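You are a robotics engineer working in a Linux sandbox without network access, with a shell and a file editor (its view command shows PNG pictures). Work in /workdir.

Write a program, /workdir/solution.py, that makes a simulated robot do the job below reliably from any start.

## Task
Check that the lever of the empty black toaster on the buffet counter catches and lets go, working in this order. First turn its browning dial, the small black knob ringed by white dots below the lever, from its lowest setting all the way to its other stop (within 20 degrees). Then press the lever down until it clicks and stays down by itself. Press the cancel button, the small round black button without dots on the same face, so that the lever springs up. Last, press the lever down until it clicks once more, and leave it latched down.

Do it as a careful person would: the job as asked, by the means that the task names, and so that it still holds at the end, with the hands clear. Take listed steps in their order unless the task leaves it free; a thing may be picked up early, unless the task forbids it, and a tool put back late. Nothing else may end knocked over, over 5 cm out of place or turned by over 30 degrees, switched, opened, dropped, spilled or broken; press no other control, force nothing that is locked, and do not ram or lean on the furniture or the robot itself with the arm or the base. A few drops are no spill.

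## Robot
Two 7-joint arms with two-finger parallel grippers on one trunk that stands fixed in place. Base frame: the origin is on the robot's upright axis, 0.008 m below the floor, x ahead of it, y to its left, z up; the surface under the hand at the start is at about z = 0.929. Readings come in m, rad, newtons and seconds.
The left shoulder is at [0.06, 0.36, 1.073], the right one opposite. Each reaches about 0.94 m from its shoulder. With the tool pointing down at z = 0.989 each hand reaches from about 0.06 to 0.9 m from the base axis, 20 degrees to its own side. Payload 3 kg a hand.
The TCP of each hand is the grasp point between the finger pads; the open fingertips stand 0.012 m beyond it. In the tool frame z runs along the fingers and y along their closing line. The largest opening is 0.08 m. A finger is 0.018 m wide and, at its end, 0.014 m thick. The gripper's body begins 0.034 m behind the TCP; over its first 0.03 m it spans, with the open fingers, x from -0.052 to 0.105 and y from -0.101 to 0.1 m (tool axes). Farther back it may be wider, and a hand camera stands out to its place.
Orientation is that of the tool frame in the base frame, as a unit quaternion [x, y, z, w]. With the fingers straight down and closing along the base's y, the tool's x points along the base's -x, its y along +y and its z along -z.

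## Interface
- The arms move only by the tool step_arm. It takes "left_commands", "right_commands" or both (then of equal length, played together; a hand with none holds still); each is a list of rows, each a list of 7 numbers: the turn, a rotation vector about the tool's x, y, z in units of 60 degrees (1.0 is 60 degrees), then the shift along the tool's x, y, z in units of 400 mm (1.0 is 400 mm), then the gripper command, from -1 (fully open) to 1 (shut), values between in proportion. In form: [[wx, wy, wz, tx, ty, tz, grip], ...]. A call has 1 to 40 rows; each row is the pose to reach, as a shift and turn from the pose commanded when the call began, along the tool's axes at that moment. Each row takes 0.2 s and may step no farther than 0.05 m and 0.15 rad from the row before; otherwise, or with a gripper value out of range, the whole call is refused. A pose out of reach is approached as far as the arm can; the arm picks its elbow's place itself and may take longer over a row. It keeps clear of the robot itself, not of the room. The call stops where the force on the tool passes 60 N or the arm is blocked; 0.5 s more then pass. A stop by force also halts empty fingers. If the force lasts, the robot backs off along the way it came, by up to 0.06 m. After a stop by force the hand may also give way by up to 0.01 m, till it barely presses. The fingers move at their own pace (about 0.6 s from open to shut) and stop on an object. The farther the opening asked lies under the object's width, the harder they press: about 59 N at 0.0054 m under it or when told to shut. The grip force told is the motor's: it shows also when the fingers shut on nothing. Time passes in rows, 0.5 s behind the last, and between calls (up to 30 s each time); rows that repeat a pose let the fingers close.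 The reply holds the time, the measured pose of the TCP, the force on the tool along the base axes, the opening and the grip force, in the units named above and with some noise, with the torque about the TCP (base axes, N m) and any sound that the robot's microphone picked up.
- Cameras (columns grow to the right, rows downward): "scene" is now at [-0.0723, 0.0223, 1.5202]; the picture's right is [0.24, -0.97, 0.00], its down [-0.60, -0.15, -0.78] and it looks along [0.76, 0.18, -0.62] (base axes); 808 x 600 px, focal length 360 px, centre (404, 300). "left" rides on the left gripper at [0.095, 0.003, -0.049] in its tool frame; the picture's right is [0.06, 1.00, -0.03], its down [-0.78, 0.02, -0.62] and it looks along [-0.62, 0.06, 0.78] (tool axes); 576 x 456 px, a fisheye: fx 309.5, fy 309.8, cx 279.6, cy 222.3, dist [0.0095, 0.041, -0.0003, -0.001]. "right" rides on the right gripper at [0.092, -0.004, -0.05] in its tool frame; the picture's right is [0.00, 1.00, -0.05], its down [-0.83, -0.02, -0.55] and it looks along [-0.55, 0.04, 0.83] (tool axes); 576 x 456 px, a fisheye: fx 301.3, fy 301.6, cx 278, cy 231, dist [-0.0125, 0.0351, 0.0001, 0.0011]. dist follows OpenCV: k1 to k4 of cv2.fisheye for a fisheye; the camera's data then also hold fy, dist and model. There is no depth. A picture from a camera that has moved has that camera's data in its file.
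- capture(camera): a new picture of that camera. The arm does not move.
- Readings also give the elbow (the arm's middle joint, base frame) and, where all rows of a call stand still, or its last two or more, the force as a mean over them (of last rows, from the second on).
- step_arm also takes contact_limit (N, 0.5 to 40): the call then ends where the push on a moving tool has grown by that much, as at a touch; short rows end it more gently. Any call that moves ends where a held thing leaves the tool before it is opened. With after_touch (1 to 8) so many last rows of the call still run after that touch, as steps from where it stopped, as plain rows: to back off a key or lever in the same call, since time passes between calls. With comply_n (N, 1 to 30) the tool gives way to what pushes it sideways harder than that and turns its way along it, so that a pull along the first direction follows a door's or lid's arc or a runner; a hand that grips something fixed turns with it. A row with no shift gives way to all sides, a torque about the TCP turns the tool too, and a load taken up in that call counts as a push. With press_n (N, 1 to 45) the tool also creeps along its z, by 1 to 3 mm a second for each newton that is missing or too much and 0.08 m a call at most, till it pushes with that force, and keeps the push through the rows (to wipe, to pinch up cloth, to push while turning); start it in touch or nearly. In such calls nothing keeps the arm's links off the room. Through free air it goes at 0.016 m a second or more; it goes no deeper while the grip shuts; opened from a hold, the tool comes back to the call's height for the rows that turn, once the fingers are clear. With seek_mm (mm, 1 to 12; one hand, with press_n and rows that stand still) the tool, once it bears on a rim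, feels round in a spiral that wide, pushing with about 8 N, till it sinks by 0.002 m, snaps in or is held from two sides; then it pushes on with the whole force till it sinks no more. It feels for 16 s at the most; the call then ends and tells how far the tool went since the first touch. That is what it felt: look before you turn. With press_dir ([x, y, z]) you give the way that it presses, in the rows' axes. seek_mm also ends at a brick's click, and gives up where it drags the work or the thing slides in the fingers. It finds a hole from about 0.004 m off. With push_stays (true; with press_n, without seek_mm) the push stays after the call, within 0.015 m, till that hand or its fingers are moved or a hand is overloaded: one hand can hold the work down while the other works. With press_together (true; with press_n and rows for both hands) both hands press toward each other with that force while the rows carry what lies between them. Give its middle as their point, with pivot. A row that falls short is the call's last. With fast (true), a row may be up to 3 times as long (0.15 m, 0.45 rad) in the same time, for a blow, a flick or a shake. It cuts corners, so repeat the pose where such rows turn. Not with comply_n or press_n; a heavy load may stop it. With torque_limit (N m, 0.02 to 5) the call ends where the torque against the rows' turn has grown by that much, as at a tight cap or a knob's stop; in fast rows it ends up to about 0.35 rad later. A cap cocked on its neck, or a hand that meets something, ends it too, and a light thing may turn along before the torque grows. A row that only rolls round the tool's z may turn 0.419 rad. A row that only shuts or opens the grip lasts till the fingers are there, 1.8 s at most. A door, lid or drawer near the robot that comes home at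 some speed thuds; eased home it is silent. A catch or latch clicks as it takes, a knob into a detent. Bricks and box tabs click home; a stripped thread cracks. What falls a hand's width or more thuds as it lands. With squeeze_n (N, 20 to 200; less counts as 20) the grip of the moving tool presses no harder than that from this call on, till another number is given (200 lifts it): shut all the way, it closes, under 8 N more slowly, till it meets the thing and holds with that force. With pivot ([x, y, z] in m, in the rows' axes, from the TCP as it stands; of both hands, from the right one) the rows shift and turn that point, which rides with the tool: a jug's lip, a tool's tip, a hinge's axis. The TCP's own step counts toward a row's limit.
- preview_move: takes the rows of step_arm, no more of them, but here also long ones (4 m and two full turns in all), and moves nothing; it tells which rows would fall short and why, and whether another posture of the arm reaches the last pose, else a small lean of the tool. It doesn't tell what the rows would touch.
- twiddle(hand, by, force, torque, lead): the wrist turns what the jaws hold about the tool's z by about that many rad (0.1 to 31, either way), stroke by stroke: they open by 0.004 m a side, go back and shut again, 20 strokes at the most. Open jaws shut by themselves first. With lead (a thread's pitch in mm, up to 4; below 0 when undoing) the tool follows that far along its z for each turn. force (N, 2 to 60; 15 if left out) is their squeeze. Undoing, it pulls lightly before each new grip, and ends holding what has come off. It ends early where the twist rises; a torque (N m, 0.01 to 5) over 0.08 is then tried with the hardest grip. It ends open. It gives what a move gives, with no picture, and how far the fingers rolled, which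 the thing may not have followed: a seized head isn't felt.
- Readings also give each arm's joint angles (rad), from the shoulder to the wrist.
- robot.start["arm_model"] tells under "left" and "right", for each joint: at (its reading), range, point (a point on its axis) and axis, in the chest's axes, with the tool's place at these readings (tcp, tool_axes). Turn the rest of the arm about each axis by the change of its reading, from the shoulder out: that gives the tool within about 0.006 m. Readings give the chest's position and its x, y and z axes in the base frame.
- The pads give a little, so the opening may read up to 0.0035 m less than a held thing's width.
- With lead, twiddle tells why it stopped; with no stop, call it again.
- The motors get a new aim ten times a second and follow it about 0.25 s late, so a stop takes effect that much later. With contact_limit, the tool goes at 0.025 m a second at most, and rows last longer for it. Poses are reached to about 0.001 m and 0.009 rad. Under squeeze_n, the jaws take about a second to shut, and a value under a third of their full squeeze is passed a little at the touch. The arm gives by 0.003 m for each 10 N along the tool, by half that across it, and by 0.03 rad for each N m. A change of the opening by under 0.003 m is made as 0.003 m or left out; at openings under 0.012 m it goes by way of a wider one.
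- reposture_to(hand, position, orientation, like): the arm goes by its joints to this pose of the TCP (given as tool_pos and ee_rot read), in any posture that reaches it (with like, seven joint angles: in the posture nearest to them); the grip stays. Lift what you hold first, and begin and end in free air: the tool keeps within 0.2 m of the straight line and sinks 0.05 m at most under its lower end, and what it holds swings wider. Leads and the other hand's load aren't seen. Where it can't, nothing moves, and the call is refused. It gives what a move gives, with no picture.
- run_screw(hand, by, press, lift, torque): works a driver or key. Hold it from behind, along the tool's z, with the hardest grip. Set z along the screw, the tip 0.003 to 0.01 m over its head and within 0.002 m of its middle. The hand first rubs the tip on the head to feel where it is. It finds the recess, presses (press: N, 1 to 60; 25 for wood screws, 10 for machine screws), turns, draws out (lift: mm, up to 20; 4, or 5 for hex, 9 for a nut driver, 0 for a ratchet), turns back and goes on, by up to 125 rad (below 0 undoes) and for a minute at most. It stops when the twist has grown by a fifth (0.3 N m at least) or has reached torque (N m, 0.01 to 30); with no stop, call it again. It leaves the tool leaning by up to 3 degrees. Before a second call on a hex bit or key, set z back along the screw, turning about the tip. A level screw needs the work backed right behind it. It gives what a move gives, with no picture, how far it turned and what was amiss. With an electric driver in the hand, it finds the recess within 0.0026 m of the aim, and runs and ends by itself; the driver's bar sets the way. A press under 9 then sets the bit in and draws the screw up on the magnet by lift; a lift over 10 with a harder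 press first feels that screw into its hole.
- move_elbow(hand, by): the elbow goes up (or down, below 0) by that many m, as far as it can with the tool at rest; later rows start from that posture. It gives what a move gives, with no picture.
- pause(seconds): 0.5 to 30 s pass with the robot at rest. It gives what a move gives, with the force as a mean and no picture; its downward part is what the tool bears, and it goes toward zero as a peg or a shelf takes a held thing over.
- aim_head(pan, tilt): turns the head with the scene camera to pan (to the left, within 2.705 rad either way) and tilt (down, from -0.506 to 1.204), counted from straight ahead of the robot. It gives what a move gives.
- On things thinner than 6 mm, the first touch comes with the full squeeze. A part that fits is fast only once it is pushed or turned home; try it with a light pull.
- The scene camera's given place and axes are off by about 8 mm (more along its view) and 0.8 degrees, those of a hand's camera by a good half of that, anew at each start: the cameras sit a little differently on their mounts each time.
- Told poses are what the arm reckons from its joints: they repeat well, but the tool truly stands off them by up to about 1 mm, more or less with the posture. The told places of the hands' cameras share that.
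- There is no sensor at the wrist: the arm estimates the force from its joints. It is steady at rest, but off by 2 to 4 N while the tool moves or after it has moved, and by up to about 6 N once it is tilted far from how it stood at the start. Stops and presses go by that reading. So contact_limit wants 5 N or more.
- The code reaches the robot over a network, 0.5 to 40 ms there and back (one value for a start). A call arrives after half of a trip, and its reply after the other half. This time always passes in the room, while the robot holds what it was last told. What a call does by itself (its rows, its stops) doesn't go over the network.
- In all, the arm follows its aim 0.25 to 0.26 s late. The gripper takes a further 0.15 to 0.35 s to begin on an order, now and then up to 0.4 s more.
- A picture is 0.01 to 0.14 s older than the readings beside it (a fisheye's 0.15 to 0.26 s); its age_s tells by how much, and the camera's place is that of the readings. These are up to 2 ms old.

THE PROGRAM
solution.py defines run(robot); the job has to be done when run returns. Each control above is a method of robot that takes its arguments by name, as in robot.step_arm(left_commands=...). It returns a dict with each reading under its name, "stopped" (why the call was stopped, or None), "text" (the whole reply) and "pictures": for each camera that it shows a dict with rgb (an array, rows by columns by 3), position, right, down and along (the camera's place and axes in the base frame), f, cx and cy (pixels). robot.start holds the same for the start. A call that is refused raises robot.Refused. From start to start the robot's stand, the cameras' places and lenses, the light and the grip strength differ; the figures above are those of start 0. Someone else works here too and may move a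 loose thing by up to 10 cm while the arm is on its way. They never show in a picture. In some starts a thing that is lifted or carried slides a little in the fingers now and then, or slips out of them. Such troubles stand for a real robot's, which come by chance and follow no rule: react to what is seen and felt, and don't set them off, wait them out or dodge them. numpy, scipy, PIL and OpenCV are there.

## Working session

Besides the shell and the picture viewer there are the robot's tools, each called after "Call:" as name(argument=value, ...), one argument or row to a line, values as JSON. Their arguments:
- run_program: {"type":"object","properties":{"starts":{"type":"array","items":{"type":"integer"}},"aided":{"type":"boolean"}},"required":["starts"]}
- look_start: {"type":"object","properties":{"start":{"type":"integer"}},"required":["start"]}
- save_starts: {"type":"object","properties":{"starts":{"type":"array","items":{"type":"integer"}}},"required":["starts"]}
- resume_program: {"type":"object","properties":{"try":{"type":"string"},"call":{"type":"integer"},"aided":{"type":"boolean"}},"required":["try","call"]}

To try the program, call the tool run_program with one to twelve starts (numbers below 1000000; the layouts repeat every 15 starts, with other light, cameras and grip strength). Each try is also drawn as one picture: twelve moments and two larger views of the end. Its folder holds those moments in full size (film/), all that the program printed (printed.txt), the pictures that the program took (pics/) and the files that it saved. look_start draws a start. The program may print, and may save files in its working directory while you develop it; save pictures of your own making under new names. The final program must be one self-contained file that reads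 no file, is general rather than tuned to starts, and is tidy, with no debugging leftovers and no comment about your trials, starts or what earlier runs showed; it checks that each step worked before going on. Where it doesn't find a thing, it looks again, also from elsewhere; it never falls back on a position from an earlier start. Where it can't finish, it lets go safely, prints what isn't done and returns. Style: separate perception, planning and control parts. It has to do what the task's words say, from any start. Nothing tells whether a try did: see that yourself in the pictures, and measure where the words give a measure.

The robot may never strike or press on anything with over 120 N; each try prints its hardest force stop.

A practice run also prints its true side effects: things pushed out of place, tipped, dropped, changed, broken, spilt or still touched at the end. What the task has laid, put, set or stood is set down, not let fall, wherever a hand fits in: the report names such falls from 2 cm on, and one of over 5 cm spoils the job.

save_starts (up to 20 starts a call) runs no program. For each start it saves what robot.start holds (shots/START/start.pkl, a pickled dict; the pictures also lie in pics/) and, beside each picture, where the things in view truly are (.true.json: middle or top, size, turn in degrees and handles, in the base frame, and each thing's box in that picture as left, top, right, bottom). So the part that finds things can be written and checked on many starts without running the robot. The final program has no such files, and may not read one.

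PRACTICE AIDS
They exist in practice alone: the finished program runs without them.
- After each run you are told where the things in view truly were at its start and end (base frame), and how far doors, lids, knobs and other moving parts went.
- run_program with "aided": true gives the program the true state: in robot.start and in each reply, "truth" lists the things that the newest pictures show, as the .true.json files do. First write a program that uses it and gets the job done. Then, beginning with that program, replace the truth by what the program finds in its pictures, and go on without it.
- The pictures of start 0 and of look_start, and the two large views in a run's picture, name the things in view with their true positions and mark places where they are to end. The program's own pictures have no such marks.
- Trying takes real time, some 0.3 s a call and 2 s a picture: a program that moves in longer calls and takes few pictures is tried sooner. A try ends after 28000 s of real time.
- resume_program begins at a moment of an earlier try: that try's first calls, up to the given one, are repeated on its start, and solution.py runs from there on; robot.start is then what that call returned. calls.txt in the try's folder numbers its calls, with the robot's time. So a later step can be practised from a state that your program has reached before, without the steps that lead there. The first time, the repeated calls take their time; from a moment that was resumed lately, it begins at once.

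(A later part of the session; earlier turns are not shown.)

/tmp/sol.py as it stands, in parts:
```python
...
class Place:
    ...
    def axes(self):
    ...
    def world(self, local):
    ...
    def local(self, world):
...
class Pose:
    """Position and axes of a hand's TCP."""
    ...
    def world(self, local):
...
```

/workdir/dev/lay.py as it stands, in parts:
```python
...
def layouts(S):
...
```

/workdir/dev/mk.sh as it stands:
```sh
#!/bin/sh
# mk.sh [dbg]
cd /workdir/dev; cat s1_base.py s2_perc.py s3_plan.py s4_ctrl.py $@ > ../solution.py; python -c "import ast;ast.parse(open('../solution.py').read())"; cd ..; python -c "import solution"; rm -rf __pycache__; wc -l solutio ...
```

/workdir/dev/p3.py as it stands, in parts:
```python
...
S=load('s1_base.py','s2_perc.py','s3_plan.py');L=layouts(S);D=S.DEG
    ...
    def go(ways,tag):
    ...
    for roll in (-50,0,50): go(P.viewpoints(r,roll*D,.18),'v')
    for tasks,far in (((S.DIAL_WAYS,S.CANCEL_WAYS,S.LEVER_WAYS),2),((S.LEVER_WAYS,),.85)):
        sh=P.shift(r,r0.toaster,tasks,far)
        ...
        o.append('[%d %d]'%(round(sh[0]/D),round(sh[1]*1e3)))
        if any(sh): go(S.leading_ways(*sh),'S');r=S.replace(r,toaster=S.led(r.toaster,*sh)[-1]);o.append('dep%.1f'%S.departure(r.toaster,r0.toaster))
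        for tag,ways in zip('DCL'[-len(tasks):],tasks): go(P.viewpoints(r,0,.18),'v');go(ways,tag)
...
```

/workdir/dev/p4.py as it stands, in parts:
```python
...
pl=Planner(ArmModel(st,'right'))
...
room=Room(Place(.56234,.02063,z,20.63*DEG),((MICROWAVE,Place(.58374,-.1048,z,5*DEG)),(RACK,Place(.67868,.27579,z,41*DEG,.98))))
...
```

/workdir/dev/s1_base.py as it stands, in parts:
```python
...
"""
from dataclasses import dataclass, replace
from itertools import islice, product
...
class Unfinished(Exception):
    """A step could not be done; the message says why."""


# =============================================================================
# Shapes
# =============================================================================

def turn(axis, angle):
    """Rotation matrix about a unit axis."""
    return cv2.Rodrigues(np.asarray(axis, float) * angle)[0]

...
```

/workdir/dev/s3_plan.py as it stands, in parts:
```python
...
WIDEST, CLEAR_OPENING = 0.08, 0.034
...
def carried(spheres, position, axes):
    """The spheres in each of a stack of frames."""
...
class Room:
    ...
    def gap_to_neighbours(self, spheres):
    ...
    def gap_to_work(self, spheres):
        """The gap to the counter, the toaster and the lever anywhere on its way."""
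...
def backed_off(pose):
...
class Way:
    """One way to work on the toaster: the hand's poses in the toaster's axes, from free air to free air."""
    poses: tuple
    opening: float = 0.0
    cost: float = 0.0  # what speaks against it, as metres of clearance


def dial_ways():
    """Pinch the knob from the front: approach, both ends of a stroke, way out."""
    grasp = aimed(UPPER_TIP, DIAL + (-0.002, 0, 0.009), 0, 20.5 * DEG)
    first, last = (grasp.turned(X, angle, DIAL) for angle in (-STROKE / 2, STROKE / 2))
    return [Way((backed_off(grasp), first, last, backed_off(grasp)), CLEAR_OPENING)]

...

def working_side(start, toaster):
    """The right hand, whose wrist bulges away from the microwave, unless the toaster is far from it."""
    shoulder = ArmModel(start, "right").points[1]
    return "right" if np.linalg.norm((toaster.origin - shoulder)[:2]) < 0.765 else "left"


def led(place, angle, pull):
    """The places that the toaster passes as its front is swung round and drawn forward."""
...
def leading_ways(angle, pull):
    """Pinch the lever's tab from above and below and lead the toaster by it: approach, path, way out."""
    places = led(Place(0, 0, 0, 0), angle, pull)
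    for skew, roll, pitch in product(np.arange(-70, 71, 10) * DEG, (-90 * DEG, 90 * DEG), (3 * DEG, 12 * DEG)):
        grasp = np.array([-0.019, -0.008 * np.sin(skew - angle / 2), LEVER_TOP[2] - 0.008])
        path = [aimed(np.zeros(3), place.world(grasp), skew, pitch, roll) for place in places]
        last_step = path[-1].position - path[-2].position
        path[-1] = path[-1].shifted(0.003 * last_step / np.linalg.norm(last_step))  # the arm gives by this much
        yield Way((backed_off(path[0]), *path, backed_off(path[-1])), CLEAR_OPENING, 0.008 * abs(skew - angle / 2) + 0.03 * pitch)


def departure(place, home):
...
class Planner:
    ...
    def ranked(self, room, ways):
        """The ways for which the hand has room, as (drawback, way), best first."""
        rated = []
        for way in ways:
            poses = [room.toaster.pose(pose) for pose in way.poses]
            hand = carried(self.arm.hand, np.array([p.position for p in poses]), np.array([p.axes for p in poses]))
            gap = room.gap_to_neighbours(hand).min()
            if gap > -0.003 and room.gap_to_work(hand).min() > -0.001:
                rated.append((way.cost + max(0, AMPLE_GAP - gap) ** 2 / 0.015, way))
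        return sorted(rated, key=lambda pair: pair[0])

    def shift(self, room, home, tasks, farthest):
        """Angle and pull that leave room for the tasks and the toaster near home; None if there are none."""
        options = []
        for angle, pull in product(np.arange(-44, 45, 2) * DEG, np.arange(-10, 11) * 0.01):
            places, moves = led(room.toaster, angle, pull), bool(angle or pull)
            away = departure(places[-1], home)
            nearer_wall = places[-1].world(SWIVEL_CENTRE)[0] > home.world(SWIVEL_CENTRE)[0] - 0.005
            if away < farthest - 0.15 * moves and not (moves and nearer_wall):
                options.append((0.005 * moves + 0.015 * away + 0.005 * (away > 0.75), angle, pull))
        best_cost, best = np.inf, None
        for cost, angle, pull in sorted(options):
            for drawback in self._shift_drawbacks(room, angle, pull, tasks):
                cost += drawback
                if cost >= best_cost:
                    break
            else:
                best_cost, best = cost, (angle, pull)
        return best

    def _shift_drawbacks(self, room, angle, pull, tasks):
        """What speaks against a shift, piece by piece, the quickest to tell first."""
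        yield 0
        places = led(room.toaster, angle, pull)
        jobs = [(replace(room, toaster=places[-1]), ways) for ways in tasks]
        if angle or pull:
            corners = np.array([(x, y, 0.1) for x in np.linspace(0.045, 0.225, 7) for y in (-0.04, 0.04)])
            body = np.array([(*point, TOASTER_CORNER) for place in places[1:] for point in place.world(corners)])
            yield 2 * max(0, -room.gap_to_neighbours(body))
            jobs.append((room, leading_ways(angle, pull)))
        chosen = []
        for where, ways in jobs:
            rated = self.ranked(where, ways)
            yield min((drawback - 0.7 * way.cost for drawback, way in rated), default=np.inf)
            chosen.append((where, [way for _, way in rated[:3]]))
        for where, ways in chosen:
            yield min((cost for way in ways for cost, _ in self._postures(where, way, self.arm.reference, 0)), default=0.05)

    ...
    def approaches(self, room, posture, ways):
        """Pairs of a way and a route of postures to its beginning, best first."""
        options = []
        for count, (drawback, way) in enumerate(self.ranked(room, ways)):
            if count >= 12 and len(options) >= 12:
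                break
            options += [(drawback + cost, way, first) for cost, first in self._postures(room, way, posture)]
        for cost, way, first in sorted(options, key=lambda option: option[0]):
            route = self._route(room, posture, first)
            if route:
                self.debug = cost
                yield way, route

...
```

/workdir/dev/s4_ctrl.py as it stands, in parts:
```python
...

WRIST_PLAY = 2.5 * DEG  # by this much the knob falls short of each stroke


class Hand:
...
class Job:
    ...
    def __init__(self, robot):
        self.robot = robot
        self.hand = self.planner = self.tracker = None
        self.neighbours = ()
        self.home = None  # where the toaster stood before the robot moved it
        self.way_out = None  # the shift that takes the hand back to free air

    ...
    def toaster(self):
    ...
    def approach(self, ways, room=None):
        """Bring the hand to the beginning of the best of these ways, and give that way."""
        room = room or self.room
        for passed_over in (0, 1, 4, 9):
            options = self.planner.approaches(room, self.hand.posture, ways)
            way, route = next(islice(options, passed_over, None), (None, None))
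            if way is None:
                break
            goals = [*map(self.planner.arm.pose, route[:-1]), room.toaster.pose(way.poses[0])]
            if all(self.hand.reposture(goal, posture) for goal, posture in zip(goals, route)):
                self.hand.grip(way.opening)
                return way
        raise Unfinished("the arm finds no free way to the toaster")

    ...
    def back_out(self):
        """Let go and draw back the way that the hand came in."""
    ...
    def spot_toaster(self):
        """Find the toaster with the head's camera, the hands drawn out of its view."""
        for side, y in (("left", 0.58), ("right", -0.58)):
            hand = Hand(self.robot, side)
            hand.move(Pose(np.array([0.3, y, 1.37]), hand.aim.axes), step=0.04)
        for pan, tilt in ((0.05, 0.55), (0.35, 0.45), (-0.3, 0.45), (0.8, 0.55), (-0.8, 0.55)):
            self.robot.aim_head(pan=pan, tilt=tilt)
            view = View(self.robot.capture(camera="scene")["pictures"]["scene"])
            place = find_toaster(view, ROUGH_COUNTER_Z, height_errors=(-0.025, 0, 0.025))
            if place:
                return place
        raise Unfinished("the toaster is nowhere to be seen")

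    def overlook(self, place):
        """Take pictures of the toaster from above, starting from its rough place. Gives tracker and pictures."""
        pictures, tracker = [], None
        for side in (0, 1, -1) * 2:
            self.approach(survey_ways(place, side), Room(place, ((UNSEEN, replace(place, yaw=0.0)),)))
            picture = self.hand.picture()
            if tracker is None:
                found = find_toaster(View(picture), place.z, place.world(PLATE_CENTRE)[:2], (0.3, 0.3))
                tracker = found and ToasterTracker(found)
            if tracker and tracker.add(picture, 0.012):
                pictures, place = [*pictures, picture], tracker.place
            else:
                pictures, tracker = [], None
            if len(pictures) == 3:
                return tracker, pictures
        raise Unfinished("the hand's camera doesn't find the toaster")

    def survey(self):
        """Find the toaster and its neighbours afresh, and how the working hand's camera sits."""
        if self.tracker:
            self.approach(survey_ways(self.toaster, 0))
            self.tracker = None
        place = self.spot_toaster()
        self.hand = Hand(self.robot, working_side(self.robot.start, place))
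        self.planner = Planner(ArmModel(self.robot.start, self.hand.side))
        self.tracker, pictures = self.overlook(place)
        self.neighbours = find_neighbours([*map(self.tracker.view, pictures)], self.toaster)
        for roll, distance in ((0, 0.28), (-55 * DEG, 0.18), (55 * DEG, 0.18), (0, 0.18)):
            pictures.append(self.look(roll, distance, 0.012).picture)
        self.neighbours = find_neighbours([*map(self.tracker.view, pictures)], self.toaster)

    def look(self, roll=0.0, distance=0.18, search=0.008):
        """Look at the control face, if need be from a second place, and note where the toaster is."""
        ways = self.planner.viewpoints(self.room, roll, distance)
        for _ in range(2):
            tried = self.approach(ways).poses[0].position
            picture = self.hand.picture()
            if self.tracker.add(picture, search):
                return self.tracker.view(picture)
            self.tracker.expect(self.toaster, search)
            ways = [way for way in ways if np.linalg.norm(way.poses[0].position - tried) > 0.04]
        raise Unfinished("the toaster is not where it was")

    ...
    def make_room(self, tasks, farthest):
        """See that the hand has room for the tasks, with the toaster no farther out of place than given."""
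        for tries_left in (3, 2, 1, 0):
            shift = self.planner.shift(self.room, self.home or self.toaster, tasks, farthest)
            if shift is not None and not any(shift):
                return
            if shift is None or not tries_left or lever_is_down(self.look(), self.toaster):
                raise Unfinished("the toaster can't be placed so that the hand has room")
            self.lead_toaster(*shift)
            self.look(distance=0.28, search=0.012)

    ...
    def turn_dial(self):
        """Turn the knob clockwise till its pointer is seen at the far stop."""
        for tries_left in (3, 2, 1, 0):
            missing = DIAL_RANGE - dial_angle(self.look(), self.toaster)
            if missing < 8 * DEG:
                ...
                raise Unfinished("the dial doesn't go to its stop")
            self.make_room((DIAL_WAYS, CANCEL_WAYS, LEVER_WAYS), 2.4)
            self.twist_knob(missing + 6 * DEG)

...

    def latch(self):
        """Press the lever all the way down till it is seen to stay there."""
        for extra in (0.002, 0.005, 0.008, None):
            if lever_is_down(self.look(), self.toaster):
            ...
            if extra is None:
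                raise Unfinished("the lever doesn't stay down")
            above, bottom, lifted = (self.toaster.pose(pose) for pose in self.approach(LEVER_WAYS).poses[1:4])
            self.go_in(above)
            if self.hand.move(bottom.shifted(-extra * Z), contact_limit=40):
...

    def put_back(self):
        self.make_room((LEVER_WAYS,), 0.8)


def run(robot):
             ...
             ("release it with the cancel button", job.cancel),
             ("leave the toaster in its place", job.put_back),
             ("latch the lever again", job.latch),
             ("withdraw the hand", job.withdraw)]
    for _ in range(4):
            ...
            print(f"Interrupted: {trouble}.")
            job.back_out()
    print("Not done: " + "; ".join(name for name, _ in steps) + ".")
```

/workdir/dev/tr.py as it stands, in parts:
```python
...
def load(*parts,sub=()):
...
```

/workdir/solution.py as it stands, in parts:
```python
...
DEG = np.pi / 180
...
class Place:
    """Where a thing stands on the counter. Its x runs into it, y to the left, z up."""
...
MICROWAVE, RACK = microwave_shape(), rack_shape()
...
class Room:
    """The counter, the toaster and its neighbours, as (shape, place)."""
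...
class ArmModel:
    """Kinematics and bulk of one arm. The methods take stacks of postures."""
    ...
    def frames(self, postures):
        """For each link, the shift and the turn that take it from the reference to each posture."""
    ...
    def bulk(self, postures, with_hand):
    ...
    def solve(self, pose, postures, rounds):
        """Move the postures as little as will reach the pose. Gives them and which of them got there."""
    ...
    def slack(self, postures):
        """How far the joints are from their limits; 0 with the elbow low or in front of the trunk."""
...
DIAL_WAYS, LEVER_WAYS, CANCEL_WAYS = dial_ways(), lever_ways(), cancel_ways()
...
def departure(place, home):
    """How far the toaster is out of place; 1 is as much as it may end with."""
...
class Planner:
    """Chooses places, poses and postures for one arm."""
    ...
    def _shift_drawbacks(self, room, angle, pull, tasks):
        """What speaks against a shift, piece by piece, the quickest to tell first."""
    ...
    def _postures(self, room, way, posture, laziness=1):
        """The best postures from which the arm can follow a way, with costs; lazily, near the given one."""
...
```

```bash
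cd /workdir; python - <<'E'
p='dev/s3_plan.py'; s=open(p).read()
def rep(a,b):
    global s
    assert s.count(a)==1,a
    s=s.replace(a,b)
rep('''    cost: float = 0.0  # what speaks against it, as metres of clearance
''','''    cost: float = 0.0  # what speaks against it, as metres of clearance
    led_to: tuple = ()  # if the hand leads the toaster: where that stands at each of the poses

    def relative_poses(self):
        """The poses in the axes of the toaster as it stands at the time."""
        return [Pose(place.local(pose.position), place.axes.T @ pose.axes)
                for pose, place in zip(self.poses, self.led_to)] or self.poses
''')
rep('''        yield Way((backed_off(path[0]), *path, backed_off(path[-1])), CLEAR_OPENING, 0.008 * abs(skew - angle / 2) + 0.03 * pitch)
''','''        yield Way((backed_off(path[0]), *path, backed_off(path[-1])), CLEAR_OPENING,
                  0.008 * abs(skew - angle / 2) + 0.03 * pitch, (places[0], *places, places[-1]))
''')
rep('''            poses = [room.toaster.pose(pose) for pose in way.poses]
            hand = carried(self.arm.hand, np.array([p.position for p in poses]), np.array([p.axes for p in poses]))
            gap = room.gap_to_neighbours(hand).min()
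            if gap > -0.003 and room.gap_to_work(hand).min() > -0.001:
''','''            gap = room.gap_to_neighbours(hand_at(way.poses)).min()
            if gap > -0.003 and room.gap_to_work(hand_at(way.relative_poses())).min() > -0.001:
''')
rep('''best first."""
        rated = []
''','''best first."""
        def hand_at(poses):
            poses = [room.toaster.pose(pose) for pose in poses]
            return carried(self.arm.hand, np.array([p.position for p in poses]), np.array([p.axes for p in poses]))

        rated = []
''')
rep('''                self.debug = cost
''','')
rep('np.arange(-10, 11) * 0.01','np.arange(-13, 14) * 0.01')
rep('yield 2 * max(0, -room.gap_to_neighbours(body))','yield 4 * max(0, -room.gap_to_neighbours(body))')
open(p,'w').write(s)
p='dev/p3.py'; s=open(p).read()
rep("S.LEVER_WAYS),2),((S.LEVER_WAYS,),.85))","S.LEVER_WAYS),2.8),((S.LEVER_WAYS,),.8))")
rep("if any(sh): go(S.leading_ways(*sh),'S');","if any(sh): o.append('b%d'%(1e3*r.gap_to_neighbours(np.array([(*p,.045) for pl in S.led(r.toaster,*sh)[1:] for p in pl.world([(x,y,.1) for x in np.linspace(.045,.225,19) for y in (-.04,.04)])]))+6));go(S.leading_ways(*sh),'S');")
open(p,'w').write(s)
E
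sed -i 's/LEVER_WAYS), 2.4)/LEVER_WAYS), 2.8)/' dev/s4_ctrl.py
dev/mk.sh dbg.py; python dev/p4.py | awk 'NR%3==0'; cd dev; python p3.py
```

```text
1152 solution.py
-4 -0.08 0.55 0.000 [ 0. 97.  0.  1.  1.  2.]
0 -0.1 0.42 0.018 [ 0. 58.  1.  0.  1.  2.]
0 -0.07 0.46 -0.010 [ 0. 59.  1.  0.  1.  1.]
4 -0.09 0.29 0.008 [ 0. 43.  1.  1.  1.  2.]
4 -0.06 0.59 -0.020 [ 0. 48.  2.  1.  1.  1.]
8 -0.09 0.15 0.006 [ 0. 34.  3.  1.  1.  2.]
8 -0.06 0.55 -0.021 [ 0. 38.  3.  1.  1.  1.]
12 -0.09 0.09 0.005 [ 0. 25.  5.  1.  1.  2.]
12 -0.06 0.54 -0.022 [ 0. 28.  5.  1.  1.  1.]
16 -0.09 0.19 0.003 [ 0. 15.  5.  1.  1.  2.]
16 -0.06 0.55 -0.023 [ 0. 17.  6.  2.  1.  1.]
20 -0.09 0.30 0.002 [0. 6. 6. 2. 2. 4.]
20 -0.06 0.58 -0.024 [ 0.  7. 13.  3.  1.  1.]
0 l v2 v3 [-12 20] b44 S5 dep0.7 v2 D3(h14)(s0.10) C1 L1 [0 0] L1 10s
1 r v3 [0 0] D3 C1 L1 [0 0] L1 4s
2 r v3 v7 [-12 10] b23 S1 dep0.6 v2 D1 C1 L1 [0 0] L1 7s
3 r v3 [-6 10] b45 S1 dep0.3 v2 D1 C1(h14) L1 [0 0] L1 6s
4 r v3 v2 [-2 10] b24 S2 dep0.2 v2 D1 C1 L1 [0 0] L1 5s
5 l v2 v3 [-26 50] b10 S5(h11) dep1.5 v2 D1 C1 L1 [16 -40] b26 S4 dep0.4 v4 L3 13s
6 r v5 [-2 10] b42 S2 dep0.2 v2 D1 C1 L1 [0 0] L1 5s
7 r v3 [0 0] D3(h10) C1 L1 [0 0] L1 4s
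8 r v3 v6 [-10 10] b20 S1 dep0.5 v2 D1 C1 L1 [0 0] L1 5s
9 r v3 v2 v3 [8 10] b35 S1 dep0.4 v2 D1 C1 L1 [0 0] L1 7s
10 r v3 v7 [-10 100] b-3 S1 dep2.0 DFAIL C1 L1 [16 -90] b5 S2 dep0.2 v2 L5 13s
11 r v5 v4 [-8 20] b3 S1 dep0.5 v2 D1(h8) C1(h13) L1 [0 0] L1 6s
12 r v3 v6 [-16 10] b39 S1 dep0.7 v2 D1 C1 L1 [0 0] L1 8s
13 l v5 v7 [38 10] b12 S6(h0) dep1.6 v2 D1 C1 L1 [-28 0] b18 S4 dep0.5 v2 L3 27s
14 l v2 v2 [30 20] b10 S4(h6) dep1.4 v2 D1 C1 L1 [-22 -10] b13 S4 dep0.4 v2 L5 19s
```

```bash
cd /workdir; cat > dev/p4.py <<'E'
import sys,pickle; sys.path.insert(0,'/workdir')
from solution import *
np.set_printoptions(precision=2,suppress=True,linewidth=150)
st=pickle.load(open('/workdir/shots/10/start.pkl','rb'))
z=.9278
home=Place(.66356,.01245,z,33.23*DEG)
room=Room(home,((MICROWAVE,Place(.58374,-.1048,z,5*DEG)),(RACK,Place(.67868,.27579,z,41*DEG,.98))))
for h in ('right',):
  pl=Planner(ArmModel(st,h))
  for angle,pull in product(np.arange(-20,-3,2)*DEG,np.arange(4,14)*.01):
    places=led(room.toaster,angle,pull); away=departure(places[-1],home)
    d=[]
    for x in pl._shift_drawbacks(room,angle,pull,(DIAL_WAYS,CANCEL_WAYS,LEVER_WAYS)):
        d.append(x*1e3)
        if x==np.inf: break
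    else:
        r=replace(room,toaster=places[-1]);ps=pl._postures(r,DIAL_WAYS[0],pl.arm.reference,0)
        print(h,round(angle/DEG),round(pull,2),'%.2f'%(away),np.round(d),round(sum(d)+15*away),[round(c*1e3) for c,_ in ps], ps and ps[0][1])
E
python dev/p4.py; grep -A12 'DONE make_room' runs/013_start10/o.txt | cut -c1-190
```

```text
right -20 0.04 1.18 [  0. 184.   0.   0.   0.   1.   4.   1.   1.   1.] 210 [4, 4, 4, 4] [-0.12  0.35  0.9   2.24 -2.31  0.83 -0.74]
right -20 0.05 1.32 [  0. 196.   0.   0.   0.   1.   4.   1.   1.   4.] 226 [4, 4, 4, 4] [-0.23  0.37  1.02  2.28 -2.32  0.87 -0.75]
right -20 0.06 1.48 [  0. 169.   0.   0.   0.   1.   4.   1.   1.   1.] 199 [4, 4, 4, 4] [-0.3   0.37  1.1   2.31 -2.32  0.89 -0.75]
right -20 0.07 1.64 [  0. 165.   0.   0.   0.   1.   4.   1.   1.   2.] 197 [4, 4, 4, 4] [-0.21  0.28  1.01  2.33 -2.3   0.84 -0.7 ]
right -20 0.08 1.81 [  0. 176.   0.   0.   0.   1.   4.   1.   1.   2.] 211 [4, 4, 4, 4] [-0.21  0.24  1.01  2.36 -2.29  0.83 -0.67]
right -20 0.09 1.99 [  0. 158.   0.   0.   0.   1.   4.   1.   1.   2.] 196 [4, 4, 4, 4] [-0.44  0.33  1.26  2.4  -2.3   0.91 -0.73]
right -20 0.1 2.17 [  0. 145.   0.   0.   0.   1.   4.   1.   1.   2.] 186 [4, 4, 4, 4] [-0.47  0.3   1.3   2.43 -2.29  0.91 -0.71]
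right -20 0.11 2.35 [  0. 156.   0.   0.   0.   1.   4.   1.   1.   2.] 200 [4, 4, 4, 4] [-0.49  0.25  1.32  2.45 -2.28  0.89 -0.67]
right -20 0.12 2.54 [  0. 143.   0.   0.   0.   1.   4.   1.   1.   2.] 190 [4, 4, 4, 4] [-0.62  0.33  1.46  2.49 -2.29  0.96 -0.72]
right -20 0.13 2.73 [  0. 126.   0.   0.   0.   1.   4.   1.   1.   2.] 175 [4, 4, 4, 4] [ 0.23  0.03  0.6   2.49 -2.24  0.75 -0.53]
right -18 0.04 1.12 [  0. 161.   0.   0.   0.   1.   5.   1.   1.   1.] 187 [6, 6, 6, 6] [ 0.15  0.25  0.58  2.23 -2.36  0.7  -0.62]
right -18 0.05 1.27 [  0. 169.   0.   0.   0.   1.   5.   1.   1.   1.] 198 [5, 6, 6, 6] [-0.08  0.27  0.82  2.28 -2.37  0.75 -0.65]
right -18 0.06 1.43 [  0. 147.   0.   0.   0.   1.   5.   1.   1.   1.] 178 [5, 6, 6, 6] [ 0.01  0.22  0.74  2.3  -2.36  0.73 -0.61]
right -18 0.07 1.60 [  0. 143.   0.   0.   0.   1.   5.   1.   1.   2.] 177 [6, 6, 6, 6] [ 0.17  0.17  0.58  2.33 -2.36  0.71 -0.57]
right -18 0.08 1.77 [  0. 150.   0.   0.   0.   1.   5.   1.   1.   2.] 187 [5, 6, 6, 7] [-0.1   0.18  0.86  2.37 -2.36  0.75 -0.59]
right -18 0.09 1.95 [  0. 133.   0.   0.   0.   1.   5.   1.   1.   2.] 173 [5, 6, 6, 6] [-0.24  0.18  1.    2.4  -2.35  0.76 -0.6 ]
right -18 0.1 2.14 [  0. 125.   0.   0.   0.   1.   5.   1.   1.   2.] 168 [5, 6, 6, 6] [ 0.01  0.1   0.76  2.42 -2.35  0.72 -0.54]
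right -18 0.11 2.33 [  0. 131.   0.   0.   0.   1.   5.   1.   1.   2.] 176 [5, 6, 6, 8] [-0.38  0.12  1.16  2.46 -2.34  0.76 -0.57]
right -18 0.12 2.51 [  0. 118.   0.   0.   0.   1.   5.   1.   1.   2.] 165 [5, 5, 6, 6] [-0.33  0.07  1.12  2.48 -2.34  0.74 -0.52]
right -18 0.13 2.70 [  0. 108.   0.   0.   0.   1.   5.   1.   1.   2.] 159 [5, 5, 5, 5] [-0.28  0.01  1.07  2.5  -2.33  0.71 -0.49]
right -16 0.04 1.06 [  0. 137.   5.   0.   0.   1.   8.   1.   1.   1.] 170 [8, 9, 9, 9] [-0.26  0.34  0.97  2.26 -2.45  0.75 -0.69]
right -16 0.05 1.22 [  0. 139.   6.   0.   0.   1.   8.   1.   1.   2.] 176 [8, 9, 9, 9] [-0.46  0.44  1.19  2.31 -2.46  0.83 -0.78]
right -16 0.06 1.38 [  0. 120.   3.   0.   0.   1.   8.   1.   1.   1.] 156 [8, 9, 12, 13] [-0.25  0.27  0.96  2.32 -2.44  0.74 -0.63]
right -16 0.07 1.56 [  0. 121.   0.   0.   0.   1.   8.   1.   1.   1.] 158 [9, 10, 10, 10] [-0.13  0.2   0.85  2.34 -2.44  0.71 -0.57]
right -16 0.08 1.74 [  0. 123.   0.   0.   0.   1.   9.   1.   1.   2.] 162 [8, 9, 9, 9] [-0.4   0.24  1.12  2.39 -2.44  0.76 -0.62]
right -16 0.09 1.92 [  0. 106.   0.   0.   0.   1.   9.   1.   1.   2.] 149 [8, 9, 9, 10] [-0.61  0.33  1.34  2.43 -2.45  0.83 -0.7 ]
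right -16 0.1 2.11 [  0. 105.   0.   0.   0.   1.   8.   1.   1.   2.] 150 [9, 9, 10, 10] [-0.14  0.1   0.87  2.43 -2.44  0.69 -0.5 ]
right -16 0.11 2.30 [  0. 106.   0.   0.   0.   1.   9.   1.   2.   2.] 154 [8, 9, 9, 9] [-0.71  0.27  1.45  2.49 -2.43  0.82 -0.65]
right -16 0.12 2.49 [ 0. 92.  0.  0.  0.  1.  9.  1.  2.  2.] 143 [8, 9, 9, 9] [ 2.32 -0.43 -1.58  2.54 -2.45  0.92 -0.76]
right -16 0.13 2.68 [ 0. 89.  0.  0.  0.  1.  8.  1.  2.  2.] 143 [9, 9, 9, 9] [-0.87  0.54  1.61  2.58 -2.46  1.   -0.84]
right -14 0.04 1.00 [  0. 112.  26.   0.   0.   1.  11.   1.   1.   1.] 168 [11, 12, 13, 13] [-0.57  0.57  1.27  2.3  -2.54  0.85 -0.88]
right -14 0.05 1.17 [  0. 109.  32.   0.   0.   1.  11.   1.   1.   1.] 174 [11, 11, 13, 13] [-0.64  0.62  1.33  2.34 -2.55  0.88 -0.91]
right -14 0.06 1.34 [ 0. 92. 24.  0.  0.  1. 11.  1.  1.  1.] 152 [11, 12, 13, 14] [-0.67  0.61  1.37  2.37 -2.55  0.89 -0.9 ]
right -14 0.07 1.52 [ 0. 98. 10.  0.  0.  1. 11.  1.  1.  2.] 147 [11, 13, 13, 14] [-0.36  0.24  1.04  2.36 -2.52  0.7  -0.58]
right -14 0.08 1.71 [ 0. 95.  1.  0.  0.  1. 11.  1.  2.  2.] 138 [11, 11, 13, 14] [-0.6   0.33  1.29  2.41 -2.52  0.77 -0.67]
right -14 0.09 1.90 [ 0. 79.  0.  0.  0.  1. 11.  1.  2.  2.] 124 [12, 13, 13, 14] [ 2.5  -0.3  -1.81  2.43 -2.52  0.76 -0.64]
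right -14 0.1 2.09 [ 0. 83.  0.  0.  0.  1. 11.  1.  2.  2.] 131 [11, 14, 14, 14] [-0.81  0.57  1.5   2.5  -2.54  0.93 -0.87]
right -14 0.11 2.28 [ 0. 81.  0.  0.  0.  1. 11.  1.  2.  2.] 131 [11, 12, 13, 13] [-0.84  0.43  1.53  2.52 -2.52  0.86 -0.76]
right -14 0.12 2.47 [ 0. 66.  0.  0.  0.  1. 11.  1.  2.  2.] 120 [11, 12, 12, 13] [-0.89  0.5   1.58  2.56 -2.53  0.91 -0.8 ]
right -14 0.13 2.66 [ 0. 69.  0.  0.  0.  1. 11.  1.  2.  2.] 125 [11, 13, 13, 14] [ 2.2  -0.49 -1.51  2.59 -2.52  0.91 -0.79]
right -12 0.07 1.49 [ 0. 73. 30.  0.  0.  1. 13.  1.  2.  1.] 143 [13, 15, 24] [ 2.41 -0.54 -1.76  2.4  -2.6   0.82 -0.83]
right -12 0.08 1.68 [ 0. 68.  9.  0.  0.  1. 50.  1.  2.  2.] 157 [14] [-0.55  0.25  1.2   2.4  -2.61  0.68 -0.56]
right -12 0.09 1.87 [ 0. 54.  0.  0.  0.  1. 15.  1.  2.  2.] 103 [14, 15] [-0.74  0.34  1.39  2.44 -2.6   0.75 -0.66]
right -12 0.1 2.06 [ 0. 60.  0.  0.  0.  1. 14.  1.  2.  2.] 110 [24] [-0.91  0.91  1.53  2.54 -2.65  1.03 -1.13]
right -12 0.11 2.26 [ 0. 55.  0.  0.  0.  1. 15.  1.  2.  2.] 109 [15, 15] [ 2.42 -0.11 -1.75  2.48 -2.62  0.65 -0.43]
right -12 0.12 2.45 [ 0. 42.  0.  0.  0.  1. 15.  1.  2.  2.] 99 [13, 13] [-0.95  0.69  1.58  2.58 -2.61  0.94 -0.95]
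right -12 0.13 2.65 [ 0. 48.  0.  0.  0.  1. 13.  1.  2.  2.] 106 [13] [-0.99  0.65  1.62  2.61 -2.6   0.93 -0.91]
right -10 0.08 1.66 [ 0. 40. 26.  0.  0.  1. 17.  1.  2.  2.] 113 [] []
right -10 0.09 1.85 [ 0. 33.  8.  0.  0.  1. 50.  1.  2.  2.] 124 [] []
right -10 0.1 2.04 [ 0. 36.  0.  0.  0.  1. 50.  1.  2.  2.] 122 [] []
right -10 0.11 2.24 [ 0. 30.  0.  0.  0.  1. 50.  1.  2.  2.] 119 [] []
right -10 0.12 2.44 [ 0. 23.  0.  0.  0.  1. 50.  1.  2.  2.] 115 [] []
right -10 0.13 2.63 [ 0. 26.  0.  0.  0.  1. 50.  1.  2.  2.] 121 [] []
right -8 0.09 1.83 [ 0. 12. 24.  0.  1.  1. 50.  1.  2.  2.] 119 [] []
right -8 0.1 2.03 [ 0. 12.  7.  0.  0.  1. 50.  1.  2.  2.] 104 [] []
right -8 0.11 2.23 [ 0.  4.  0.  0.  0.  1. 50.  1.  2.  2.] 93 [] []
right -8 0.12 2.42 [ 0.  3.  0.  0.  0.  1. 50.  1.  2.  2.] 95 [] []
right -8 0.13 2.62 [ 0.  4.  0.  0.  0.  1. 50.  1.  2.  2.] 98 [] []
right -6 0.1 2.02 [ 0.  0. 23.  0.  0.  1. 50.  4.  2.  2.] 112 [] []
right -6 0.11 2.21 [ 0.  0.  6.  0.  0.  1. 50.  4.  2.  2.] 98 [] []
right -6 0.12 2.41 [ 0.  0.  0.  0.  0.  1. 50.  4.  2.  2.] 95 [] []
right -6 0.13 2.61 [ 0.  0.  0.  0.  0.  1. 50.  4.  2.  2.] 98 [] []
right -4 0.11 2.21 [ 0.  0. 24.  0.  0.  1. 50.  6.  2.  2.] 118 [] []
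right -4 0.12 2.41 [ 0.  0.  7.  0.  0.  1. 50.  7.  2.  3.] 106 [] []
right -4 0.13 2.61 [ 0.  1.  0.  0.  0.  1. 50.  7.  2.  2.] 102 [] []
DONE make_room
   repo 117.5  [ 354.9  -47.  1167.3] F [ 0.5  1.3 -0.6] M [ 0.08 -0.12 -0.21] 0.0339 q [ 0.84 -0.74 -0.02  2.77 -1.53  0.42 -1.42]  
   repo 119.2  [ 416.2  -44.1 1117.1] F [ 0.8  3.3 -1.2] M [-0.26 -0.04 -0.38] 0.0339 q [ 1.4  -0.62 -0.63  2.68 -2.    0.62 -1.14]  
   repo 121.0  [ 469.3  -24.1 1012. ] F [ 0.3  2.6 -1.4] M [-0.02 -0.23 -0.31] 0.0339 q [ 2.04 -0.49 -1.31  2.61 -2.46  0.86 -0.84]  
   repo 122.2  [529.8 -24.4 982. ] F [ 0.2  2.1 -0.9] M [ 0.03 -0.18 -0.21] 0.0339 q [ 2.32 -0.6  -1.68  2.46 -2.61  0.87 -0.89]  
   step 124.0 {'contact_limit': 7} [556.9 -12.6 970.1] F [ 1.9  1.6 -0.5] M [-0.04 -0.02 -0.05] 0.0339 q [ 2.53 -0.56 -1.85  2.37 -2.53  0.93 -1.11]  
   step 124.7  [556.9 -12.6 971.1] F [1.5 1.5 0. ] M [-0.02 -0.07 -0.21] 0.0339 q [ 2.53 -0.56 -1.85  2.37 -2.53  0.93 -1.11]  
   step 126.2 {'squeeze_n': 20} [557.1 -13.  971.1] F [1.6 0.7 3.1] M [-0.01 -0.09 -0.11] 0.0227 q [ 2.53 -0.56 -1.85  2.37 -2.53  0.93 -1.11]  
   step 128.7 {'torque_limit': 0.6} [557.7 -15.1 971. ] F [1.9 1.1 3. ] M [ 0.01 -0.02 -0.21] 0.0227 q [ 2.37 -0.78 -1.77  2.37 -2.74  0.83 -0.75]  
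   step 129.8 {'squeeze_n': 20} [557.8 -15.  970. ] F [ 1.7  2.  -0.7] M [ 0.    0.01 -0.26] 0.0336 q [ 2.38 -0.78 -1.77  2.37 -2.75  0.83 -0.75]  
   step 131.3  [556.9 -12.8 970.3] F [ 2.5  3.6 -1.2] M [ 0.02 -0.08 -0.28] 0.0336 q [ 2.53 -0.55 -1.85  2.37 -2.53  0.93 -1.1 ]  
   step 132.8 {'squeeze_n': 20} [557.2 -13.  970.4] F [ 2.4  3.4 -1.3] M [-0.02 -0.12 -0.29] 0.0227 q [ 2.53 -0.55 -1.85  2.37 -2.53  0.93 -1.1 ]  
   step 135.3 {'torque_limit': 0.6} [557.8 -14.7 970.5] F [ 0.2  1.8 -1.6] M [-0.02 -0.07 -0.2 ] 0.0227 q [ 2.38 -0.77 -1.77  2.37 -2.73  0.82 -0.75]  click
```

```bash
cd /workdir; cat > dev/p5.py <<'E'
import sys,pickle; sys.path.insert(0,'/workdir')
from solution import *
np.set_printoptions(precision=2,suppress=True,linewidth=150)
st=pickle.load(open('/workdir/shots/10/start.pkl','rb'))
z=.9278
home=Place(.66356,.01245,z,33.23*DEG)
room=Room(home,((MICROWAVE,Place(.58374,-.1048,z,5*DEG)),(RACK,Place(.67868,.27579,z,41*DEG,.98))))
for h in ('right','left'):
  pl=Planner(ArmModel(st,h));arm=pl.arm;print(arm.low,arm.high)
  for angle,pull in ((-8,.11),):
    r=replace(room,toaster=led(home,angle*DEG,pull)[-1])
    poses=[r.toaster.pose(p) for p in DIAL_WAYS[0].poses]
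    Q,g=arm.solve(poses[1],pl.random.uniform(arm.low,arm.high,(1500,7)),40);Q=Q[g]
    Q2,g2=arm.solve(poses[2],Q,10)
    sh,ro=arm.frames(Q)[2];el=sh+ro@arm.points[3]
    gap=r.gap(arm.bulk(Q,False))
    seen=[]
    for i in np.argsort(el[:,2]):
        if gap[i]>0 and all(np.abs(Q[i]-s).max()>.6 for s in seen):
            seen.append(Q[i]);print(h,Q[i],g2[i],Q2[i],el[i],'%.3f'%gap[i],'%.2f'%arm.slack(Q[i:i+1])[0])
E
python dev/p5.py
```

```text
[-2.86 -1.73 -2.86  0.1  -2.86 -0.58 -3.65] [2.86 1.73 2.86 3.04 2.86 3.12 2.08]
right [-0.94 -1.53  1.73  2.35  2.76  0.53  1.63] False [-0.98 -1.31  1.7   2.43  2.8   0.75  1.81] [-0.06 -0.06  1.07] 0.004 0.00
right [ 2.19  1.49 -1.41  2.35  2.78  0.51  1.57] False [ 2.15  1.26 -1.44  2.43  2.8   0.73  1.76] [-0.06 -0.06  1.09] 0.020 0.00
right [-0.93  1.2   1.47  2.5  -2.77  1.11 -1.62] False [-1.02  1.44  1.45  2.47 -2.8   0.89 -1.35] [ 0.3  -0.55  1.18] 0.001 0.09
right [ 2.22 -1.2  -1.67  2.5  -2.77  1.11 -1.62] False [ 2.12 -1.44 -1.69  2.47 -2.8   0.89 -1.34] [ 0.3  -0.55  1.18] 0.001 0.10
right [ 2.34 -0.58 -1.75  2.45 -2.66  0.86 -1.1 ] False [ 2.21 -0.88 -1.71  2.43 -2.8   0.73 -0.79] [ 0.25 -0.44  1.33] 0.053 0.20
right [-0.77  0.51  1.37  2.44 -2.66  0.83 -1.04] False [-0.91  0.81  1.42  2.42 -2.8   0.71 -0.72] [ 0.24 -0.42  1.34] 0.053 0.21
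right [-1.3  -0.36  1.92  2.34 -2.8   0.49 -0.15] False [-1.69 -0.17  2.28  2.38 -2.8   0.57  0.4 ] [ 0.1  -0.21  1.36] 0.053 0.06
right [ 1.83  0.35 -1.2   2.34 -2.8   0.5  -0.17] False [ 1.44  0.17 -0.85  2.38 -2.8   0.57  0.39] [ 0.1  -0.21  1.36] 0.053 0.06
right [ 1.21  0.14 -0.59  2.37 -2.71  0.59 -0.47] False [ 1.05  0.12 -0.46  2.38 -2.8   0.57  0.3 ] [ 0.14 -0.27  1.38] 0.053 0.15
right [-1.96 -0.14  2.58  2.37 -2.71  0.59 -0.48] False [-2.12 -0.12  2.7   2.38 -2.8   0.57  0.3 ] [ 0.14 -0.27  1.38] 0.053 0.15
right [-0.07  0.14  0.68  2.39 -2.68  0.65 -0.65] False [-0.24  0.16  0.8   2.38 -2.8   0.58  0.08] [ 0.17 -0.32  1.38] 0.053 0.18
right [ 0.6   0.11  0.01  2.38 -2.69  0.62 -0.56] False [ 0.49  0.11  0.09  2.38 -2.8   0.58  0.22] [ 0.16 -0.29  1.38] 0.053 0.17
[-2.86 -1.73 -2.86  0.1  -2.86 -0.58 -3.65] [2.86 1.73 2.86 3.04 2.86 3.12 2.08]
left [-1.05 -1.14  1.78  2.17 -0.35  0.35 -1.07] True [-1.14 -1.    1.9   2.02 -0.49  0.68 -1.48] [-0.02  0.06  1.19] 0.001 0.00
left [-0.22  1.15  1.41  2.12 -2.29  1.95 -0.73] True [-0.08  1.1   1.34  1.96 -2.11  2.05 -1.19] [0.36 0.35 1.19] 0.006 0.58
left [ 2.09  1.11 -1.35  2.16 -0.42  0.36 -1.02] True [ 1.98  0.97 -1.23  2.01 -0.54  0.69 -1.45] [-0.01  0.07  1.2 ] 0.005 0.00
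left [-1.18 -0.81  1.94  2.1  -0.96  0.55 -0.67] True [-1.31 -0.74  2.12  1.98 -0.87  0.84 -1.26] [0.04 0.1  1.27] 0.041 0.00
left [ 1.93  0.75 -1.15  2.09 -1.04  0.6  -0.63] True [ 1.8   0.71 -0.98  1.97 -0.91  0.87 -1.24] [0.05 0.11 1.28] 0.046 0.00
left [ 0.15  0.54  0.87  2.07 -1.8   1.43 -0.52] True [ 0.26  0.62  0.83  1.93 -1.67  1.61 -1.06] [0.26 0.27 1.32] 0.053 0.97
left [-2.8  -0.45 -2.49  2.06 -1.72  1.33 -0.5 ] True [-2.73 -0.54 -2.51  1.93 -1.59  1.51 -1.06] [0.23 0.25 1.33] 0.053 0.06
left [-1.73 -0.43  2.6   2.06 -1.42  0.95 -0.5 ] True [-1.75 -0.5   2.65  1.94 -1.21  1.11 -1.12] [0.13 0.17 1.33] 0.053 0.26
left [ 1.39  0.42 -0.52  2.06 -1.43  0.96 -0.5 ] True [ 1.37  0.5  -0.47  1.94 -1.22  1.11 -1.12] [0.13 0.18 1.33] 0.053 0.98
left [ 0.7   0.38  0.24  2.06 -1.62  1.19 -0.49] True [ 0.74  0.47  0.25  1.93 -1.45  1.36 -1.07] [0.19 0.22 1.34] 0.053 0.98
```

```bash
cd /workdir/dev; python p3.py left > /tmp/l.txt & python p3.py right > /tmp/r.txt; wait; cat /tmp/l.txt; grep -E '^(0|5|13|14) ' /tmp/r.txt; python - <<'E'
from lay import *
S=load('s1_base.py','s2_perc.py','s3_plan.py');L=layouts(S)
for s,r in L.items(): print(s,'%.3f %.3f %.0f'%(r.toaster.x,r.toaster.y,r.toaster.yaw/S.DEG),'d %.3f'%np.hypot(r.toaster.x-.06,r.toaster.y+.36), 'bearing from R sh %.0f'%np.degrees(np.arctan2(r.toaster.y+.36,r.toaster.x-.06)))
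E
```

```text
0 l v2 v3 [-12 20] b44 S5 dep0.7 v2 D3(h14)(s0.10) C1 L1 [0 0] L1 11s
1 l v2 v2 [-2 10] b24 S1 dep0.2 v2 D1 C1(h14) L1 [0 0] L1 5s
2 l v2 [-12 10] b23 S3 dep0.6 v2 D1 C1 L1 [0 0] L1 8s
3 l v2 [-8 10] b43 S1 dep0.4 v2 D1 C1 L1 [0 0] L1 7s
4 l v2 [-2 20] b24 S1 dep0.4 v2 D1 C1 L1 [0 0] L1 7s
5 l v2 v3 [-26 50] b10 S5(h11) dep1.5 v2 D1 C1 L1 [16 -40] b26 S4 dep0.4 v4 L3 15s
6 l v2 [-4 20] b38 S2 dep0.4 v2 D4 C1 L1 [0 0] L1 7s
7 l v2 [-4 10] b47 S1 dep0.3 v2 D1 C1 L1 [0 0] L1 7s
8 l v2 [-10 10] b20 S1 dep0.5 v2 D1 C1 L1 [0 0] L1 6s
9 l v3 v2 [14 10] b35 S1 dep0.6 v2 D1 C1 L1 [0 0] L1 10s
10 l v2 [-6 120] b9 S5 dep2.4 v2 D1 C1 L1 [0 -110] b9 S2 dep0.2 v2 L3 14s
11 l v2 [-2 100] b7 S1 dep2.0 v2 D1(h13) C1 L1 [2 -90] b8 S2 dep0.2 v2 L3 10s
12 l v2 v3 [-14 10] b40 S3 dep0.6 v2 D1 C1 L1 [0 0] L1 8s
13 l v5 v7 [38 10] b12 S6(h0) dep1.6 v2 D1 C1 L1 [-28 0] b18 S4 dep0.5 v2 L3 29s
14 l v2 v2 [30 20] b10 S4(h6) dep1.4 v2 D1 C1 L1 [-22 -10] b13 S4 dep0.4 v2 L5 21s
0 r v4 [2 130] b9 SFAIL dep2.6 D1(h13) C1 L1 [-6 -120] b24 SFAIL dep0.2 LFAIL 75s
5 r v3 [-26 50] b10 S5 dep1.5 v2 D1 C1 L1 [14 -40] b24 S2 dep0.5 v4 L3 15s
13 r v6 v4 [26 10] b23 S4(h0) dep1.1 v3 D1 C1 L1(h14) [-16 0] b26 S4 dep0.5 v2 L2 20s
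14 r v6 v2 v3 [26 10] b8 S4(h6) dep1.1 v3 D1 C1 L1 [-18 0] b12 S3 dep0.4 v2 L4 17s
0 0.807 0.338 22 d 1.022 bearing from R sh 43
1 0.641 0.048 11 d 0.710 bearing from R sh 35
2 0.662 0.061 23 d 0.735 bearing from R sh 35
3 0.615 0.049 18 d 0.689 bearing from R sh 36
4 0.681 0.052 8 d 0.745 bearing from R sh 34
5 0.714 0.198 40 d 0.860 bearing from R sh 40
6 0.662 0.055 12 d 0.731 bearing from R sh 35
7 0.649 0.009 2 d 0.695 bearing from R sh 32
8 0.652 -0.035 16 d 0.675 bearing from R sh 29
9 0.647 0.101 -20 d 0.747 bearing from R sh 38
10 0.665 0.012 33 d 0.710 bearing from R sh 32
11 0.656 -0.032 14 d 0.680 bearing from R sh 29
12 0.644 -0.055 23 d 0.659 bearing from R sh 28
13 0.686 0.157 -48 d 0.812 bearing from R sh 40
14 0.659 0.138 -40 d 0.779 bearing from R sh 40
```

```bash
cd /workdir; python - <<'E'
def rep(a,b):
    global s
    assert s.count(a)==1,a
    s=s.replace(a,b)
p='dev/s1_base.py'; s=open(p).read()
rep('from dataclasses','from contextlib import suppress\nfrom dataclasses')
rep('''the message says why."""
''','''the message says why."""


class NotSeen(Unfinished):
    """The toaster doesn't show where it is looked for."""


class OutOfReach(Unfinished):
    """The working arm has no free way to where it is needed."""
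''')
open(p,'w').write(s)
p='dev/s3_plan.py'; s=open(p).read()
rep('''def working_side(start, toaster):
    """The right hand, whose wrist bulges away from the microwave, unless the toaster is far from it."""
    shoulder = ArmModel(start, "right").points[1]
    return "right" if np.linalg.norm((toaster.origin - shoulder)[:2]) < 0.765 else "left"
''','''def sides_by_preference(start, toaster):
    """The right wrist bulges away from the microwave, but is at its limits if the toaster is far or faces that arm."""
    x, y, _ = toaster.origin - ArmModel(start, "right").points[1]
    handy = np.hypot(x, y) < 0.765 and np.arctan2(y, x) - toaster.yaw > 8 * DEG
    return ("right", "left") if handy else ("left", "right")
''')
rep('options.append((0.005 * moves + 0.015 * away + 0.005 * (away > 0.75), angle, pull))','options.append((moves * (0.005 + 0.015 * away + 0.005 * (away > 0.75)), angle, pull))')
rep('default=0.05)','default=0.1)')
open(p,'w').write(s)
p='dev/s4_ctrl.py'; s=open(p).read()
rep('''each stroke
''','''each stroke
DEPARTURE_AT_WORK, DEPARTURE_AT_END = 2.8, 0.8  # how far the toaster may be out of place
''')
rep('''        self.neighbours = ()
''','''        self.neighbours = ()
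        self.changes_of_hand = 0
''')
rep('raise Unfinished("the arm finds no free way','raise OutOfReach("the arm finds no free way')
rep('raise Unfinished("the toaster is nowhere','raise NotSeen("the toaster is nowhere')
rep('raise Unfinished("the hand\'s camera','raise NotSeen("the hand\'s camera')
rep('raise Unfinished("the toaster is not where','raise NotSeen("the toaster is not where')
rep('raise Unfinished("the toaster can\'t be placed','raise OutOfReach("the toaster can\'t be placed')
rep('''working_side(self.robot.start, place))''','''sides_by_preference(self.robot.start, place)[self.changes_of_hand % 2])''')
rep('''        for roll, distance in ((0, 0.28), (-55 * DEG, 0.18), (55 * DEG, 0.18), (0, 0.18)):
            pictures.append(self.look(roll, distance, 0.012).picture)
''','''        pictures.append(self.look(distance=0.28, search=0.012).picture)
        for roll in (-55 * DEG, 55 * DEG):
            with suppress(NotSeen, OutOfReach):  # these views only refine the mount
                pictures.append(self.look(roll, search=0.012).picture)
        pictures.append(self.look(search=0.012).picture)
''')
rep('LEVER_WAYS), 2.8)','LEVER_WAYS), DEPARTURE_AT_WORK)')
rep('''    def latch(self):
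        """Press the lever all the way down till it is seen to stay there."""
''','''    def latch(self, tasks=(CANCEL_WAYS, LEVER_WAYS), farthest=DEPARTURE_AT_WORK):
        """Press the lever all the way down till it is seen to stay there."""
''')
rep('''doesn't stay down")
''','''doesn't stay down")
            self.make_room(tasks, farthest)
''')
rep('''    def put_back(self):
        self.make_room((LEVER_WAYS,), 0.8)
''','''    def latch_in_place(self):
        """Latch the lever with the toaster back at its place."""
        self.latch((LEVER_WAYS,), DEPARTURE_AT_END)
''')
rep('''             ("leave the toaster in its place", job.put_back),
             ("latch the lever again", job.latch),
''','''             ("latch it again with the toaster in its place", job.latch_in_place),
''')
rep('''            job.back_out()
    print''','''            job.back_out()
            job.changes_of_hand += isinstance(trouble, OutOfReach)
    print''')
open(p,'w').write(s)
E
dev/mk.sh dbg.py
```

```text
1169 solution.py
```

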